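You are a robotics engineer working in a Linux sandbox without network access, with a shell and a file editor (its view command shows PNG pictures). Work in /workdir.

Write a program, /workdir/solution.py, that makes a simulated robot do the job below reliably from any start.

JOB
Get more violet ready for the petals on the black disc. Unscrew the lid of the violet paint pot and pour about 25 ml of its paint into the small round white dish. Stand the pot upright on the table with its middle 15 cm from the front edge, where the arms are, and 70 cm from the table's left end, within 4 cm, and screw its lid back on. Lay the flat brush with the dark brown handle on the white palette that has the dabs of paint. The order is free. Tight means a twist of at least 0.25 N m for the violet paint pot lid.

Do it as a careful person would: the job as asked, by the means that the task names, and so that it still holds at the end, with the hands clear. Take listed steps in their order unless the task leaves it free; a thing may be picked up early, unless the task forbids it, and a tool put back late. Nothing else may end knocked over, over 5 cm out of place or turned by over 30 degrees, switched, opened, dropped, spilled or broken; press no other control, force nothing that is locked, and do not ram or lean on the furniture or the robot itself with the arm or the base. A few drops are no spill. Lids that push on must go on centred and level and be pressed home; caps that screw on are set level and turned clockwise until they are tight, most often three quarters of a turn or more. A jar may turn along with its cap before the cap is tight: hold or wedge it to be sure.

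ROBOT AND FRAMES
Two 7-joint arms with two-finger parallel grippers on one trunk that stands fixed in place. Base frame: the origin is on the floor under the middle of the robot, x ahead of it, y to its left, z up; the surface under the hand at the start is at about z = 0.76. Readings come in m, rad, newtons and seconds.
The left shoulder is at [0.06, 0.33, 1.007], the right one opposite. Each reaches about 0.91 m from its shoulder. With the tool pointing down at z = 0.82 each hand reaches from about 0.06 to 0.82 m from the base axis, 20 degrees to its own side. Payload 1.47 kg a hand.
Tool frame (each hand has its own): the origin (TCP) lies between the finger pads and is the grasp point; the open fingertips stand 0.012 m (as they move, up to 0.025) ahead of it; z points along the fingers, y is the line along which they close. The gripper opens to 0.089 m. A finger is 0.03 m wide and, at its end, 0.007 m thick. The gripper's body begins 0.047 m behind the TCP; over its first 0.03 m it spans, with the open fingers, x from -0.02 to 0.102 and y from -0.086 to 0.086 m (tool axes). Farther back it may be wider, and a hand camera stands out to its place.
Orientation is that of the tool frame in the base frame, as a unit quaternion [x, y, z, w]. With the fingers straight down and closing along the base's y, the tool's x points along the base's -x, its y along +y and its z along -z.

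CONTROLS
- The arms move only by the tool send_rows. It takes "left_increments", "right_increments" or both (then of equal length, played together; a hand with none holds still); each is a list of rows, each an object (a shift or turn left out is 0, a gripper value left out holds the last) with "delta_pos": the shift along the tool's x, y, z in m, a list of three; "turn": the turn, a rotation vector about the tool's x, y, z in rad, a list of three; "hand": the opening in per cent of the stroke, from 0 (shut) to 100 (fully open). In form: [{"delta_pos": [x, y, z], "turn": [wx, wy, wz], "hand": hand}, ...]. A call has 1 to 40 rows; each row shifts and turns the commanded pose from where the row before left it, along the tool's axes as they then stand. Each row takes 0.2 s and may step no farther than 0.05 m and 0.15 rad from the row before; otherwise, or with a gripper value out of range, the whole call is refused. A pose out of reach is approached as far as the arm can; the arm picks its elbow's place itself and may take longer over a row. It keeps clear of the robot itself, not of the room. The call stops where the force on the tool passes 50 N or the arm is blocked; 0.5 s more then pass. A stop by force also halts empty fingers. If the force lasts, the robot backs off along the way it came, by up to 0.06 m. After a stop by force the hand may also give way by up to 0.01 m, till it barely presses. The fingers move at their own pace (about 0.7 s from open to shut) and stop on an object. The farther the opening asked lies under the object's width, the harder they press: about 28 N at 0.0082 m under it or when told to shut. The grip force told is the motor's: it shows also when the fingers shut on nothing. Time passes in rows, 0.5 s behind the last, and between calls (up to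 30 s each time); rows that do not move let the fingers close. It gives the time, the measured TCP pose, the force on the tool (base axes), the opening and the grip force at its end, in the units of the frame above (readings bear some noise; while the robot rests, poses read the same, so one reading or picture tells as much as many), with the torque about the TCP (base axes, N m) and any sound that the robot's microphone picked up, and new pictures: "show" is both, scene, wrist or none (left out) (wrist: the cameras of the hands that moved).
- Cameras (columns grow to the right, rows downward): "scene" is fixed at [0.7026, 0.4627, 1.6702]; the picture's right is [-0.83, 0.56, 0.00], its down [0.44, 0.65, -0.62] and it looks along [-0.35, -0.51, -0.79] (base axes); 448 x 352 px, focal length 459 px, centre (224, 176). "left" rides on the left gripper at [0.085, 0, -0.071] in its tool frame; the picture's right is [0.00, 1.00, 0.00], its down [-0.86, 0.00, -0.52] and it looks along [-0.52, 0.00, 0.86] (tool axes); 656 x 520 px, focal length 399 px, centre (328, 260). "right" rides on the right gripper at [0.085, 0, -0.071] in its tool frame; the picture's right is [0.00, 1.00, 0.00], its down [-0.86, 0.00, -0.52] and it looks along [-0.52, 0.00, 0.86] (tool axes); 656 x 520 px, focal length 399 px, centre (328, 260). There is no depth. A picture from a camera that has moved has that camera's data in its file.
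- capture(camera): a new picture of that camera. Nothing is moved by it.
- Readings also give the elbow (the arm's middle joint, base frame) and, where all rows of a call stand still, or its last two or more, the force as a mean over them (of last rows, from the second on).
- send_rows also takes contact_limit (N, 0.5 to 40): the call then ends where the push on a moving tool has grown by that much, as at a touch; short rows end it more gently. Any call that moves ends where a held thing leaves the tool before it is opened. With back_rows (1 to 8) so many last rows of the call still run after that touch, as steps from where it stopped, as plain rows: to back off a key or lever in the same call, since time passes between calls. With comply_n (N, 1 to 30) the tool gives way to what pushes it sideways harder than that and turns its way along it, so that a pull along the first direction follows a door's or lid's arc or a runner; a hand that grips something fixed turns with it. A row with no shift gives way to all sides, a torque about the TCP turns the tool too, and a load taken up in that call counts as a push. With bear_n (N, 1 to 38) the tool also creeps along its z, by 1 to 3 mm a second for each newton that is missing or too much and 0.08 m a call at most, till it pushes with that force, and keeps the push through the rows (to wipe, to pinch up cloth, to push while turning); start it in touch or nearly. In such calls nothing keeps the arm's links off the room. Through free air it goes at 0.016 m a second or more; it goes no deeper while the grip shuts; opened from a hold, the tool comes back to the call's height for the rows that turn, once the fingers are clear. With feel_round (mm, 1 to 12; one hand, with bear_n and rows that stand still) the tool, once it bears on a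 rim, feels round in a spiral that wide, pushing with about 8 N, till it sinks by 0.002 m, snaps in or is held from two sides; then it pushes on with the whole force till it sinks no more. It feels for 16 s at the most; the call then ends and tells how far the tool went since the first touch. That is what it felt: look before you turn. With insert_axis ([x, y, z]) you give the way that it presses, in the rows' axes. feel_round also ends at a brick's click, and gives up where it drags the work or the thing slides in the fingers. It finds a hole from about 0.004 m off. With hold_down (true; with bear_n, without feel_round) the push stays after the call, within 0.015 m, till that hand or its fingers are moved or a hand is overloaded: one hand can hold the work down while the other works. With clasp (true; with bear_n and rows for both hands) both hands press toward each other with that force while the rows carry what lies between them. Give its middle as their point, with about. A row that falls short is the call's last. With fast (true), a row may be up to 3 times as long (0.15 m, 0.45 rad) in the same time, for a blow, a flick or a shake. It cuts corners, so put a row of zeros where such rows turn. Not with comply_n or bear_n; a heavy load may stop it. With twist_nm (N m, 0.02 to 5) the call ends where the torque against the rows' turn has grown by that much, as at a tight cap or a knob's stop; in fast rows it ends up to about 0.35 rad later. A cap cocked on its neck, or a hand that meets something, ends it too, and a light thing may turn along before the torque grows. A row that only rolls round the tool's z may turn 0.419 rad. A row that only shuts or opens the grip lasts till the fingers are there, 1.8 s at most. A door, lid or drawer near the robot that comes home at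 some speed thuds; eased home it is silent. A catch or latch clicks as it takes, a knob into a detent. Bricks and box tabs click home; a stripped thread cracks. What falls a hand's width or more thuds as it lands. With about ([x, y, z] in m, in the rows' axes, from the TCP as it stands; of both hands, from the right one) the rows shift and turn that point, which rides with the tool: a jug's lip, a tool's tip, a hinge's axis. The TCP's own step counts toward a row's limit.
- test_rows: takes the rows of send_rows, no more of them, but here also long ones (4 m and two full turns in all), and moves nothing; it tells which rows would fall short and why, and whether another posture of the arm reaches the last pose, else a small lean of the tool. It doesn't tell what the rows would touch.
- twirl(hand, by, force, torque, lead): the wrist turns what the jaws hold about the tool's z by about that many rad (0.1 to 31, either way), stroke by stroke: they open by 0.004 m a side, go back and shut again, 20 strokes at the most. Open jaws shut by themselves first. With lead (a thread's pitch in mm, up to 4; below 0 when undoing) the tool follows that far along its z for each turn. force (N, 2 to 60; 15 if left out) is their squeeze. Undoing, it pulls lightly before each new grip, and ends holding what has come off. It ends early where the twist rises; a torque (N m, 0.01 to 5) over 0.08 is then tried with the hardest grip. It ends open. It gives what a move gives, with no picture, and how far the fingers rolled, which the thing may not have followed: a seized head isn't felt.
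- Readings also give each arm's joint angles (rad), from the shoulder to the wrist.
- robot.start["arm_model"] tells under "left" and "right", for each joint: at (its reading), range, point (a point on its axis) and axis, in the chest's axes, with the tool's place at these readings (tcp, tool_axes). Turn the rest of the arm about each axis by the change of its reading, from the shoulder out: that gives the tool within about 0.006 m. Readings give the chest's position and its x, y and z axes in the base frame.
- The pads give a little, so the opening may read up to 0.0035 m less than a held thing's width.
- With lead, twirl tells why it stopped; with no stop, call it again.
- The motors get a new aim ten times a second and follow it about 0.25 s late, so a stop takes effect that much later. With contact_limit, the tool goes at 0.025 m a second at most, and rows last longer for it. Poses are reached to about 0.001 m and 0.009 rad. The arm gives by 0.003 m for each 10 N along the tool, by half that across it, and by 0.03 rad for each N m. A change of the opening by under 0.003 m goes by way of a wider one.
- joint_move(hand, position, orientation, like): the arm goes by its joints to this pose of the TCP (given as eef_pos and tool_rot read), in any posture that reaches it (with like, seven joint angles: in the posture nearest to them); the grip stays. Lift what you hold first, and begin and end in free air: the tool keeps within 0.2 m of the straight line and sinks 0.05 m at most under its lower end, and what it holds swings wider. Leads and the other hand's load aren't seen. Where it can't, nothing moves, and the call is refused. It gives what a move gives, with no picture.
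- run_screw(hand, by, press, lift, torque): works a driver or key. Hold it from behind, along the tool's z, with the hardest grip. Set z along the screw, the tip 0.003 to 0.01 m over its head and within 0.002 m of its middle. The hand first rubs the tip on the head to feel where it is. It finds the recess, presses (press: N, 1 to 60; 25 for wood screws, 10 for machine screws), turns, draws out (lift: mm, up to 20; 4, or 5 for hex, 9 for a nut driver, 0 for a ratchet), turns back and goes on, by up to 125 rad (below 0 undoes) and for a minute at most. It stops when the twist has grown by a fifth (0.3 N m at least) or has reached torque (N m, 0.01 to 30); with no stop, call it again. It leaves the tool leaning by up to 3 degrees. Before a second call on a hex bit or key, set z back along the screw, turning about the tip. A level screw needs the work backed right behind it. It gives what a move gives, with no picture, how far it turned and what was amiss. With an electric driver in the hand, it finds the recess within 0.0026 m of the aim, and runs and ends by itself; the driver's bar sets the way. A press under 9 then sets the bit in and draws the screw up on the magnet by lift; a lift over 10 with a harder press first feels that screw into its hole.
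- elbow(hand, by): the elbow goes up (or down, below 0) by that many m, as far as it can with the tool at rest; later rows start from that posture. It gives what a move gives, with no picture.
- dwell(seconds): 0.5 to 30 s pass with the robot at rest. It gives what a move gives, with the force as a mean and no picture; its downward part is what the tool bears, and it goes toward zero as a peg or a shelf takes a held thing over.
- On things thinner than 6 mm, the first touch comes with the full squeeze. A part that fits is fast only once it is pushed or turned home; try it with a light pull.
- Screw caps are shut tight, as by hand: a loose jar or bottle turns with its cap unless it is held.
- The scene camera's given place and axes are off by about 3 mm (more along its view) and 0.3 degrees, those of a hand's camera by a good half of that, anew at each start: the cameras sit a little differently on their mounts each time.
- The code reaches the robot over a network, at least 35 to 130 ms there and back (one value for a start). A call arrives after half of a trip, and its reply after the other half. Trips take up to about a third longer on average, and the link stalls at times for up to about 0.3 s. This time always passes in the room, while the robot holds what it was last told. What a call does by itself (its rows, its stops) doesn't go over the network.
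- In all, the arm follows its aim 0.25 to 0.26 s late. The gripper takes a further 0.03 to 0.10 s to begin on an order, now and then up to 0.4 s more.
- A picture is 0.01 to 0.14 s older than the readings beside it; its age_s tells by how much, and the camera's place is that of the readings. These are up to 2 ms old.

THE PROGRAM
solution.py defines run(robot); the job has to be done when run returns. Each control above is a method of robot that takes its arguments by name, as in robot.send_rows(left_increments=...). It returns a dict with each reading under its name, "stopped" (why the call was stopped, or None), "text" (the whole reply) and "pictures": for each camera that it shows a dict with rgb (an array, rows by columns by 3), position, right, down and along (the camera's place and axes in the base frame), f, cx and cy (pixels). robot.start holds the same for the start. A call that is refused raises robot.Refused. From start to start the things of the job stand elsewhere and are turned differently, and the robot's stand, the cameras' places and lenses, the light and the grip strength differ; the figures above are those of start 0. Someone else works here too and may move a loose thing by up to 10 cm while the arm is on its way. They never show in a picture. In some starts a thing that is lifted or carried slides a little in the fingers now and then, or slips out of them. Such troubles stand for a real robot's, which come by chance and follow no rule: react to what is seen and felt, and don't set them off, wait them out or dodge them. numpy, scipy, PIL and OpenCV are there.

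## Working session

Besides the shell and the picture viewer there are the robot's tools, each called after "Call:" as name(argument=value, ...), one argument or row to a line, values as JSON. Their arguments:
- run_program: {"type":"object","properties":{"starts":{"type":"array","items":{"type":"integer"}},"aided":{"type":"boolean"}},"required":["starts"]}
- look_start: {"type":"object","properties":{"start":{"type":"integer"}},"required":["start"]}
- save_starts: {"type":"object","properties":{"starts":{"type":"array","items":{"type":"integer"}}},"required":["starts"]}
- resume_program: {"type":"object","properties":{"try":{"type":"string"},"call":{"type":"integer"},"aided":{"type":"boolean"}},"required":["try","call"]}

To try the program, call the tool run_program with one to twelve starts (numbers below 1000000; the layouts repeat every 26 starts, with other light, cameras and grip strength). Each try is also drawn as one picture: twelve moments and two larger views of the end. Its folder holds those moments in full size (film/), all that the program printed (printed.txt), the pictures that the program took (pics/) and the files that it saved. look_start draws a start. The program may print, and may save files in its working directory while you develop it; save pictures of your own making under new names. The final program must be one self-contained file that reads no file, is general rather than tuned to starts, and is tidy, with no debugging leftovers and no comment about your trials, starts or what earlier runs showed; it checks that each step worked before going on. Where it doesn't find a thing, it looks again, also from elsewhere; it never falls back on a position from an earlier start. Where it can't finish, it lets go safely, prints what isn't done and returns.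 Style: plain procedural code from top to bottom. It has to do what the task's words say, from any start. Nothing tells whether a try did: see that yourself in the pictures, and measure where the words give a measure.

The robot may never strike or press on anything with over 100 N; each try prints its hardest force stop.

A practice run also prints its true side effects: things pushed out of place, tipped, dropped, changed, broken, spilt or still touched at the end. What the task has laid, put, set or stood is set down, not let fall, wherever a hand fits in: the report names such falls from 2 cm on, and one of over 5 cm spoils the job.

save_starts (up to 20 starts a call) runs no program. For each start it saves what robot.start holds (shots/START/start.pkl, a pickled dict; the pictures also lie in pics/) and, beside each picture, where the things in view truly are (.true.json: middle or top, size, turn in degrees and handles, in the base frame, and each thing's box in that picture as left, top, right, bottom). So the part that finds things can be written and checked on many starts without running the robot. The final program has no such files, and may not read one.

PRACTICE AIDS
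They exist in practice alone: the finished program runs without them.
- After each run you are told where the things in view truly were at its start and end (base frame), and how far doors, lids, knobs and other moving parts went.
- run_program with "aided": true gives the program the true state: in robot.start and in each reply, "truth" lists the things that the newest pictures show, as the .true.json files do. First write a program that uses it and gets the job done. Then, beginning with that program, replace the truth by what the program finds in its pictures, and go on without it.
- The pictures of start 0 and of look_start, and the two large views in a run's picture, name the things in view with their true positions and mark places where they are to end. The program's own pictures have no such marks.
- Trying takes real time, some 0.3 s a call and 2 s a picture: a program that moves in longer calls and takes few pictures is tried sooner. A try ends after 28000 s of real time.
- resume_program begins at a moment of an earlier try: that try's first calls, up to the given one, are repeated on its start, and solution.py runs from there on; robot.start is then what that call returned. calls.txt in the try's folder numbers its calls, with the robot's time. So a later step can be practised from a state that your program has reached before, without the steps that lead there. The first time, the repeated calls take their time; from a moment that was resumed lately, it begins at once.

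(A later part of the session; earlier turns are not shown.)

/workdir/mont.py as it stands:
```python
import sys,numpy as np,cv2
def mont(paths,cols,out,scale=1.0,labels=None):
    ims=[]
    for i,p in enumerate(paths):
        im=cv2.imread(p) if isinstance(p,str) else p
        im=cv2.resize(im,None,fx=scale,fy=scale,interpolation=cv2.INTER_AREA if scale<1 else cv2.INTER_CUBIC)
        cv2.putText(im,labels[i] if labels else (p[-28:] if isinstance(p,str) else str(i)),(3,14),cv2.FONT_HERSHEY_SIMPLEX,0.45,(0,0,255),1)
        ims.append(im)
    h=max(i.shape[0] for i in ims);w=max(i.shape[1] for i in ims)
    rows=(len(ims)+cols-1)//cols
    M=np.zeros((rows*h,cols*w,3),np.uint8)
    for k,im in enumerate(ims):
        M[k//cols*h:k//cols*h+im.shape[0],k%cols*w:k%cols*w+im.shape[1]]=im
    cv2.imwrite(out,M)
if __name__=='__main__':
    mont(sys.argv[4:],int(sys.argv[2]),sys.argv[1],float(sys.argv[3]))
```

View /workdir/v/a.png

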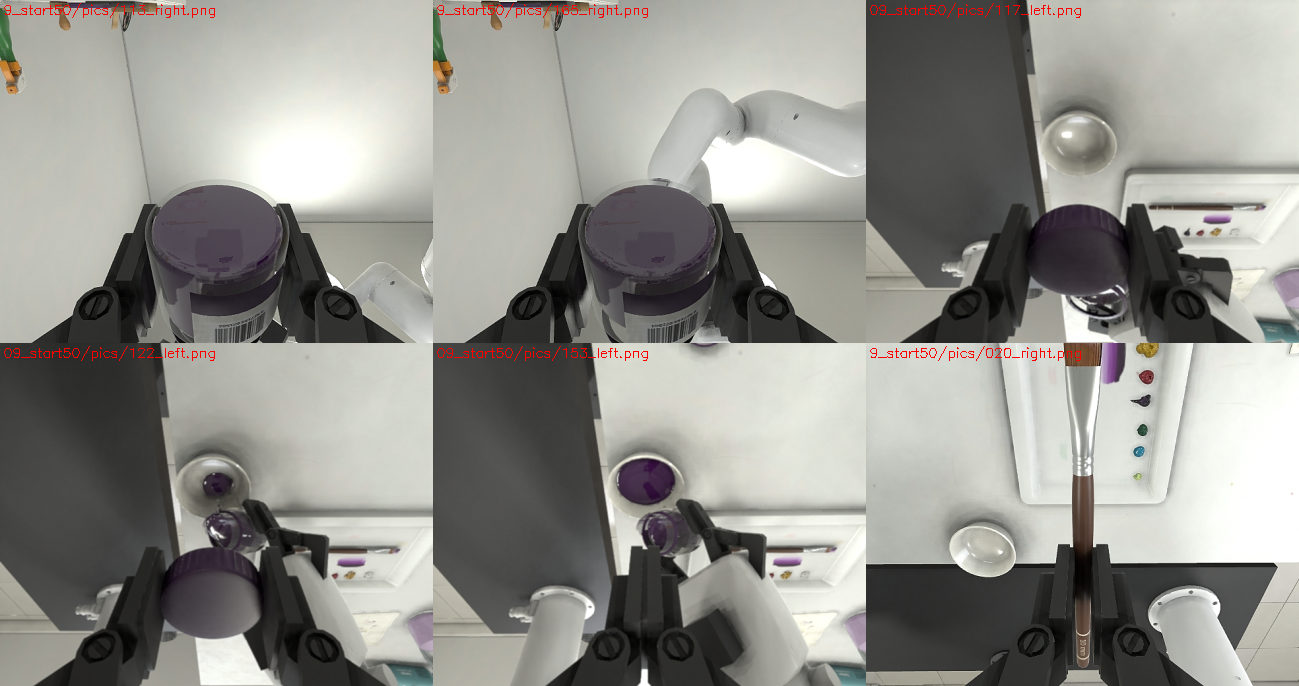

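```bash
cd /workdir; sed -n '18,135p' runs/009_start51/log.txt | grep -v ' pic \|find_palette -> None' | cut -c1-150 | awk 'NR<8 || /put_brush|touch|grip|find_brush|shift/' | head -50; P=runs/009_start51/pics; ls $P | grep 'right.png' | tr '\n' ' '
```

```text
  find_brush -> (1.0000 [0.6903 0.011 ] [-0.502   0.8648])
  find_edge -> (0.1873 0.0047)
  find_edge -> (0.1897 0.0020)
  find_edge -> (0.8500 0.0001)
#7 [27|64] travel<pick_brush R[0.6898, 0.0087, 0.8328] az-60 q4 0.92 q7 -1.65 w0.0247 F1
  find_brush -> (1.0000 [0.6925 0.0066] [-0.512  0.859])
#9 [29|68] pick_brush<brush_job R[0.6884, 0.0103, 0.8006] az-60 q4 0.96 q7 -1.65 w0.0247 F0
#10 [31|71] touch<pick_brush R[0.6887, 0.0115, 0.7873] az-60 q4 0.95 q7 -1.64 w0.0247 F1 !! stopped in row 6 (right hand): the force on the tool chang
#11 [32|73] shift<pick_brush R[0.6887, 0.0117, 0.7883] az-60 q4 0.96 q7 -1.64 w0.0247 F1
#12 [33|76] grip<pick_brush R[0.6887, 0.0117, 0.7883] az-60 q4 0.96 q7 -1.64 w0.0088 F0
#13 [35|80] shift<pick_brush R[0.6892, 0.0112, 0.8583] az-60 q4 0.87 q7 -1.64 w0.0088 F1
#14 [36|81] shift<travel R[0.6887, 0.011, 0.8809] az-60 q4 0.83 q7 -1.63 w0.0088 F1
#15 [41|90] travel<put_brush R[0.5358, -0.1633, 0.9918] az-177 q4 1.84 q7 0.24 w0.0088 F1
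#23 [63|146] travel<put_brush R[0.5295, -0.155, 0.9921] az-88 q4 1.86 q7 -1.29 w0.0088 F0
#25 [68|159] travel<put_brush R[0.5339, -0.1613, 0.9917] az-180 q4 1.85 q7 0.28 w0.0088 F0
#33 [90|203] travel<put_brush R[0.532, -0.152, 0.991] az-87 q4 1.84 q7 -1.29 w0.0088 F0
#35 [94|212] put_brush<brush_job R[0.531, -0.1027, 0.8172] az-87 q4 2.01 q7 -1.31 w0.0088 F1
#36 [96|216] touch<put_brush R[0.5311, -0.102, 0.7973] az-87 q4 2.02 q7 -1.32 w0.0088 F1 !! stopped in row 8 (right hand): the force on the tool chang
#37 [97|219] shift<put_brush R[0.5299, -0.1022, 0.7983] az-87 q4 2.02 q7 -1.32 w0.0088 F1
#38 [98|221] grip<put_brush R[0.5302, -0.1016, 0.7983] az-87 q4 2.02 q7 -1.31 w0.0245 F1
#39 [99|223] shift<put_brush R[0.5307, -0.102, 0.8582] az-87 q4 1.98 q7 -1.26 w0.0245 F1
#40 [100|225] shift<brush_job R[0.5306, -0.1016, 0.8795] az-87 q4 1.96 q7 -1.25 w0.0245 F1
#41 [101|227] grip<view_palette R[0.5307, -0.1017, 0.8795] az-87 q4 1.96 q7 -1.25 w0.0889 F0
#42 [102|230] shift<travel R[0.5306, -0.1026, 0.9193] az-87 q4 1.91 q7 -1.23 w0.0889 F1
  find_brush -> (1.0000 [ 0.5289 -0.103 ] [-0.0323  0.9995])
  find_brush -> (0.9666 [ 0.5308 -0.1095] [-0.042   0.9991])
#48 [116|260] touch<pick_brush R[0.5303, -0.1026, 0.7875] az-88 q4 2.02 q7 -1.31 w0.0248 F0 !! stopped in row 6 (right hand): the force on the tool ch
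#49 [117|263] shift<pick_brush R[0.5303, -0.1027, 0.7889] az-88 q4 2.02 q7 -1.31 w0.0248 F1
#50 [118|265] grip<pick_brush R[0.531, -0.1025, 0.7906] az-88 q4 2.02 q7 -1.31 w0.009 F4
#51 [120|270] shift<pick_brush R[0.5302, -0.1024, 0.8597] az-88 q4 1.98 q7 -1.26 w0.009 F1
#52 [121|273] shift<travel R[0.5304, -0.1027, 0.8797] az-88 q4 1.96 q7 -1.25 w0.009 F1
#53 [125|282] travel<put_brush R[0.5295, -0.1603, 0.9915] az180 q4 1.88 q7 0.31 w0.009 F1
#61 [150|348] travel<put_brush R[0.529, -0.1586, 0.9907] az-180 q4 1.86 q7 0.31 w0.0082 F1
#69 [173|408] travel<put_brush R[0.5439, -0.1496, 0.9897] az-92 q4 1.80 q7 -1.21 w0.0082 F1
#71 [178|419] travel<put_brush R[0.539, -0.1601, 0.9915] az180 q4 1.83 q7 0.30 w0.0082 F1
#75 [195|459] put_brush<brush_job R[0.5887, -0.162, 0.8169] az180 q4 1.86 q7 0.03 w0.0082 F1
#76 [198|467] touch<put_brush R[0.5891, -0.1604, 0.7871] az180 q4 1.86 q7 0.01 w0.0082 F1 !! stopped in row 11 (right hand): the force on the tool cha
#77 [199|469] shift<put_brush R[0.5889, -0.1604, 0.7881] az180 q4 1.86 q7 0.01 w0.0082 F1
#78 [200|471] grip<put_brush R[0.589, -0.1604, 0.7881] az180 q4 1.86 q7 0.01 w0.025 F1
#79 [201|474] shift<put_brush R[0.5887, -0.1599, 0.847] az180 q4 1.84 q7 0.07 w0.025 F0
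#80 [202|475] shift<brush_job R[0.5885, -0.161, 0.8805] az180 q4 1.81 q7 0.09 w0.025 F1
#81 [204|478] grip<view_palette R[0.5886, -0.1607, 0.8806] az180 q4 1.81 q7 0.09 w0.0888 F1
  find_brush -> (1.0000 [ 0.5756 -0.1572] [ 1.     -0.0087])
#90 [234|532] grip_pot<hand_over L[0.4203, 0.2496, 0.869] az27 q4 2.53 q7 -2.17 w0.0887 F1
000_right.png 003_right.png 007_right.png 010_right.png 020_right.png 023_right.png 025_right.png 028_right.png 031_right.png 034_right.png 037_right.png 039_right.png 042_right.png 045_right.png 057_right.png 060_right.png 069_right.png 072_right.png 074_right.png 077_right.png 080_right.png 083_right.png 085_right.png 088_right.png 090_right.png 093_right.png 095_right.png 106_right.png 132_right.png 163_right.png 187_right.png 
```

```bash
cd /workdir; P=runs/009_start51/pics; python3 mont.py v/a.png 4 0.5 $P/072_right.png $P/074_right.png $P/077_right.png $P/080_right.png $P/083_right.png $P/085_right.png $P/090_right.png $P/095_right.png; sed -n '/^#5[3-9] /,/^#62/p' runs/009_start51/log.txt | grep '^#.*R\[' | cut -c1-120
```

```text
#53 [125|282] travel<put_brush R[0.5295, -0.1603, 0.9915] az180 q4 1.88 q7 0.31 w0.009 F1
#55 [134|301] travel<search R[0.5802, -0.1601, 1.0997] az-0 q4 1.00 q7 -2.91 w0.009 F0
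#57 [137|312] travel<search R[0.3401, -0.1506, 1.151] az0 q4 1.71 q7 -2.60 w0.009 F1
#59 [141|323] travel<search R[0.5684, 0.0128, 1.0825] az0 q4 0.37 q7 -2.59 w0.009 F1 !! right hand out of reach, approac
#61 [150|348] travel<put_brush R[0.529, -0.1586, 0.9907] az-180 q4 1.86 q7 0.31 w0.0082 F1
```

View /workdir/v/a.png

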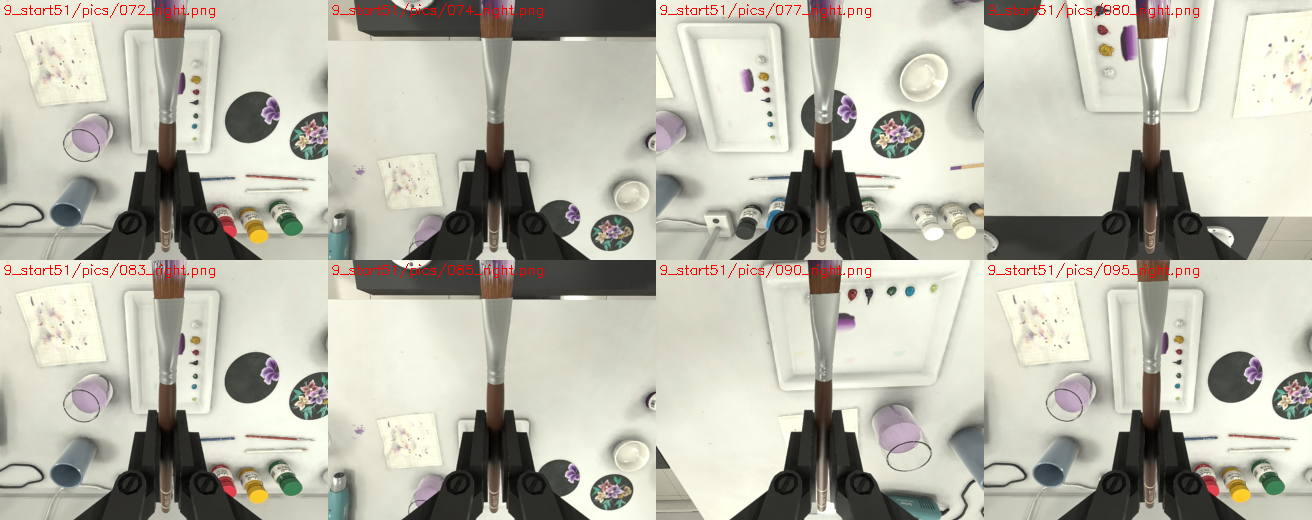

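```bash
cd /workdir; cat kin.py | head -80; cat t_see.py | head -70; cat data.py
```

```text
import numpy as np,pickle
from scipy.spatial.transform import Rotation as Rot
from lib0 import tool,rz
AM=pickle.load(open('/workdir/shots/0/start.pkl','rb'))['arm_model']
CH=np.array([0,0,1.007])
def rod(a,t):
    K=np.array([[0,-a[2],a[1]],[a[2],0,-a[0]],[-a[1],a[0],0]])
    return np.eye(3)+np.sin(t)*K+(1-np.cos(t))*K@K
M={h:dict(at=np.array(m['at']),rng=np.array(m['range']),pt=np.array(m['point'])+CH,ax=np.array(m['axis'])/np.linalg.norm(m['axis'],axis=1)[:,None],tcp=np.array(m['tcp'])+CH,R=np.array(m['tool_axes']).T) for h,m in AM.items()}
def fk(h,q):
    m=M[h];R=np.eye(3);t=np.zeros(3);P=[];A=[]
    for i in range(7):
        p=R@m['pt'][i]+t;a=R@m['ax'][i];P.append(p);A.append(a)
        Q=rod(a,q[i]-m['at'][i]);R=Q@R;t=Q@(t-p)+p
    return R@m['tcp']+t,R@m['R'],np.array(P),np.array(A)
def ik(h,p,R,q0,it=60,clip=True):
    q=np.array(q0,float);rng=M[h]['rng']
    for _ in range(it):
        t,T,P,A=fk(h,q)
        e=np.r_[p-t,0.3*Rot.from_matrix(R@T.T).as_rotvec()]
        if np.linalg.norm(e)<2e-4: return q,True
        J=np.vstack([np.cross(A,t-P).T,0.3*A.T])
        dq=J.T@np.linalg.solve(J@J.T+1e-4*np.eye(6),e)
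        dq*=min(1,0.4/np.abs(dq).max())
        q=q+dq
        if clip: q=np.clip(q,rng[:,0],rng[:,1])
    return q,False
def margin(h,q):
    rng=M[h]['rng'];return np.minimum(q-rng[:,0],rng[:,1]-q)
def sols(h,p,R,n=40,seed=0):
    g=np.random.default_rng(seed);rng=M[h]['rng'];out=[]
    for _ in range(n):
        q,ok=ik(h,np.array(p),R,g.uniform(rng[:,0],rng[:,1]))
        if ok: out.append(q)
    return out
if __name__=='__main__':
    np.set_printoptions(precision=2,suppress=True,linewidth=200)
    print(fk('right',[1.902, -2.028, -1.234, 2.63, -1.513, 1.115, -3.063])[0])
    print(fk('left',[2.726, -2.019, -0.534, 2.129, -1.47, 2.662, -3.058])[0])
    for h in M: print(h,fk(h,np.zeros(7)))
    for p,az in [((0.42,0.15,0.89),90),((0.42,0.15,0.89),60),((0.42,0.15,0.89),30),((0.55,0.1,0.89),90),((0.55,0.1,0.89),45)]:
        print(p,az)
        ss=sols('right',p,tool(az,0),60)
        for q in sorted(ss,key=lambda q:-fk('right',q)[2][3][2])[::3]:
            P=fk('right',q)[2]
            print('  ',q,'elbow',P[3],'marg',margin('right',q).min().round(2))
import sys,time
from data import *
exec(open('p_head.py').read()+open('p_see.py').read())
np.set_printoptions(precision=1,suppress=True)
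def L(s,k):
    c=load(f'runs/006_start{s}/pics/{k}.png'); c['opening']=0.088; return c
def fmt(r,t,ang=None):
    if r is None: return '   -   '
    s='%.2f %s'%(r[0],(r[1]-np.array(t[:2]))*1e3)
    if ang is not None: s+=' a%.1f'%((np.degrees(r[2])-ang+90)%180-90)
    if len(r)>3: s+=' l%.3f'%r[3]
    return s
what=sys.argv[1]
for s in S6:
    T=truth(s); t0=time.process_time()
    P=[L(s,k) for k in ('001_left','002_left','001_right','002_right')]
    top=T['craft table']['top']
    if what=='edge':
        a=[find_edge(P[1],0,-1,0.45,0.2,0.25),find_edge(P[2],0,-1,0.45,-0.15,0.25),find_edge(P[0],1,1,0.5,0.42,0.16)]
        out=[None if r is None else '%.1f %.1f'%((r[0]-t)*1e3,np.degrees(r[1])) for r,t in zip(a,[top[0]-.4,top[0]-.4,top[1]+.8])]
    if what=='dish': out=[fmt(find_dish(p),T['mixing dish']['centre']) for p in P]
    if what=='pot': out=[fmt(find_pot(p),T['violet paint pot']['centre']) for p in P]
    if what=='pal': out=[fmt(find_palette(p),T['paint palette']['centre'],T['paint palette']['yaw']+90) for p in P]
    if what=='brush': out=[fmt(find_brush(p),T['brown flat brush']['centre'],T['brown flat brush']['yaw']) for p in P]
    print(s,' | '.join(map(str,out)),'%.1fs'%(time.process_time()-t0))
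import cv2,numpy as np,json,glob,pickle
def load(f):
    c=json.load(open(f[:-4]+'.json')); c={k:(np.array(v,float) if isinstance(v,list) else v) for k,v in c.items()}
    c['rgb']=cv2.imread(f)[:,:,::-1].copy(); c['file']=f; return c
def truth(s):
    T={}
    for f in glob.glob(f'shots/{s%26}/pics/*.true.json'):
        j=json.load(open(f)); j=j['things'] if isinstance(j,dict) else j
        for t in j: T[t['name']]=t
    return T
def save(ims,cols,out='v/a.png',scale=1):
    ims=[np.clip(i,0,255).astype(np.uint8) for i in ims]; ims=[np.dstack([i]*3) if i.ndim==2 else i for i in ims]
    h=max(i.shape[0] for i in ims); w=max(i.shape[1] for i in ims)
    ims=[np.pad(i,((0,h-i.shape[0]+2),(0,w-i.shape[1]+2),(0,0))) for i in ims]
    while len(ims)%cols: ims.append(ims[0]*0)
    m=np.vstack([np.hstack(ims[i:i+cols]) for i in range(0,len(ims),cols)])
    if scale!=1: m=cv2.resize(m,None,fx=scale,fy=scale,interpolation=cv2.INTER_AREA if scale<1 else cv2.INTER_CUBIC)
    cv2.imwrite(out,m[:,:,::-1])
S6=[0,2,3,4,5,6,7,8,9,10,11,12]
```

```bash
cd /workdir; sed -n '/^#7[5-9] /,/^#89/p' runs/009_start50/log.txt | cut -c1-130; echo; sed -n '/^#4[6-9] /,/^#59/p' runs/009_start42/log.txt | grep '^#.*[LR]\[' | cut -c1-130| tail -7;  sed -n '/^#8[6-9] /,/^#103/p' runs/009_start42/log.txt | grep '^#.*[LR]\[' | cut -c1-130; grep -n 'twirl' runs/009_start50/calls.txt | cut -c1-300; ls runs/009_start50/pics | sed -n '/^09[0-9]\|^10[0-9]/p' | grep png | tr '\n' ' '
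```

```text
#75 [209|495] grip_pot<hand_over L[0.4225, 0.1991, 0.8688] az20 q4 2.49 q7 -2.34 w0.0889 F0
#76 pic left
  find_lid_top -> [0.4241 0.1992 0.8335]
#77 [212|500] touch<grip_pot L[0.425, 0.1994, 0.8375] az20 q4 2.51 q7 -2.40 w0.0889 F1
#78 [214|505] grip<grip_pot L[0.4248, 0.1994, 0.8379] az20 q4 2.52 q7 -2.40 w0.0432 F1
#79 pic left
  find_lid_top -> [0.4232 0.1967 0.8361]
  lid_depth -> 0.0044
#80 [216|513] shift<hand_over L[0.4249, 0.1988, 0.9602] az20 q4 2.33 q7 -2.27 w0.0432 F1
#81 [218|518] travel<hand_over L[0.4186, 0.1307, 0.9603] az0 q4 2.26 q7 -2.51 w0.0432 F2
#82 pic left
  find_lid_top -> [0.4173 0.1288 0.9581]
  lid_depth -> 0.0040
#83 [221|525] hand_over<paint_job R[0.4174, 0.0412, 0.9096] az90 q4 2.47 q7 0.68 w0.0887 F1
#84 [227|539] touch<hand_over R[0.419, 0.1294, 0.9085] az90 q4 2.32 q7 0.74 w0.0887 F1
#85 [229|544] grip<hand_over R[0.417, 0.1291, 0.9085] az90 q4 2.32 q7 0.74 w0.0487 F7
#86 [231|549] grip<hand_over L[0.4221, 0.1317, 0.9602] az0 q4 2.26 q7 -2.50 w0.0621 F1
#87 [232|553] hand_over<paint_job L[0.4151, 0.1306, 0.9604] az-0 q4 2.27 q7 -2.51 w0.0621 F1
#88 [251|603] twirl<unscrew L[0.4175, 0.1353, 0.9695] az-50 q4 2.25 q7 2.75 w0.0431 F1 !! stopped: it has come off its thread and 
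  twirl -> (5.4280 it has come off its thread and is still held)
#89 [253|610] shift<unscrew L[0.4177, 0.1364, 1.0298] az-50 q4 2.11 q7 2.75 w0.0431 F1

#53 [154|334] hand_over<paint_job R[0.4188, 0.0402, 0.908] az90 q4 2.43 q7 0.53 w0.0888 F1
#54 [160|350] touch<hand_over R[0.4187, 0.1303, 0.9074] az90 q4 2.29 q7 0.59 w0.0888 F1
#55 [162|355] grip<hand_over R[0.4183, 0.1298, 0.9073] az90 q4 2.29 q7 0.59 w0.0482 F2
#56 [163|358] grip<hand_over L[0.419, 0.1303, 0.9593] az-0 q4 2.26 q7 -2.61 w0.0612 F1
#57 [164|361] hand_over<paint_job L[0.4189, 0.1303, 0.9593] az-0 q4 2.26 q7 -2.61 w0.0612 F1
#58 [183|410] twirl<unscrew L[0.4188, 0.1308, 0.9683] az-49 q4 2.25 q7 2.72 w0.0429 F1 !! stopped: it has come off its thread and 
#59 [185|416] shift<unscrew L[0.4186, 0.1315, 1.028] az-49 q4 2.11 q7 2.71 w0.0429 F1
#86 [246|1013] paint_job L[0.3649, 0.2109, 1.0672] az-90 q4 2.29 q7 1.74 w0.0429 F1
#87 [252|1030] paint_job R[0.4194, 0.1304, 0.9084] az90 q4 2.27 q7 0.52 w0.0482 F1
#89 [255|1040] travel<screw_on L[0.4176, 0.1308, 1.0182] az-50 q4 2.14 q7 2.68 w0.0429 F0
#91 [257|1048] screw_on<paint_job L[0.4184, 0.1312, 0.9772] az-49 q4 2.23 q7 2.68 w0.0429 F1
#92 [275|1100] screw_on<paint_job L[0.415, 0.1327, 0.9616] az-49 q4 2.28 q7 2.69 w0.0429 F10 !! the left tool went since the first
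#93 [293|1159] twirl<screw_on L[0.4186, 0.1336, 0.9623] az91 q4 2.26 q7 -1.06 w0.0641 F1 !! stopped: the twist at the wrist rose t
#94 [294|1165] paint_job L[0.4184, 0.1308, 0.9599] az91 q4 2.26 q7 -1.06 w0.0641 F1
#95 [296|1170] grip<paint_job L[0.4187, 0.1309, 0.9601] az91 q4 2.26 q7 -1.06 w0.043 F0
#96 [298|1174] grip<paint_job R[0.4191, 0.1306, 0.9081] az90 q4 2.27 q7 0.52 w0.0889 F1
#97 [300|1178] shift<paint_job R[0.4191, 0.01, 0.9071] az90 q4 2.44 q7 0.44 w0.0889 F1
#98 [304|1188] paint_job R[0.4211, -0.1493, 1.05] az90 q4 2.07 q7 2.11 w0.0889 F1
#99 [306|1195] travel<set_down L[0.3388, 0.0477, 0.8886] az91 q4 2.43 q7 -0.79 w0.043 F0
#100 [310|1206] touch<set_down L[0.338, 0.049, 0.8383] az91 q4 2.49 q7 -0.77 w0.043 F1 !! stopped in row 16 (left hand): the force
#101 [311|1208] grip<set_down L[0.338, 0.0491, 0.8382] az91 q4 2.49 q7 -0.77 w0.0881 F1
#102 [313|1212] shift<set_down L[0.3387, 0.049, 0.9181] az91 q4 2.39 q7 -0.81 w0.0881 F1
#103 [317|1220] travel<sight_pot L[0.3384, 0.0498, 0.9227] az-5 q4 2.39 q7 -2.47 w0.0881 F1
88:88 251.3 s twirl
094_left.png 096_left.png 100_left.png 103_left.png 
```

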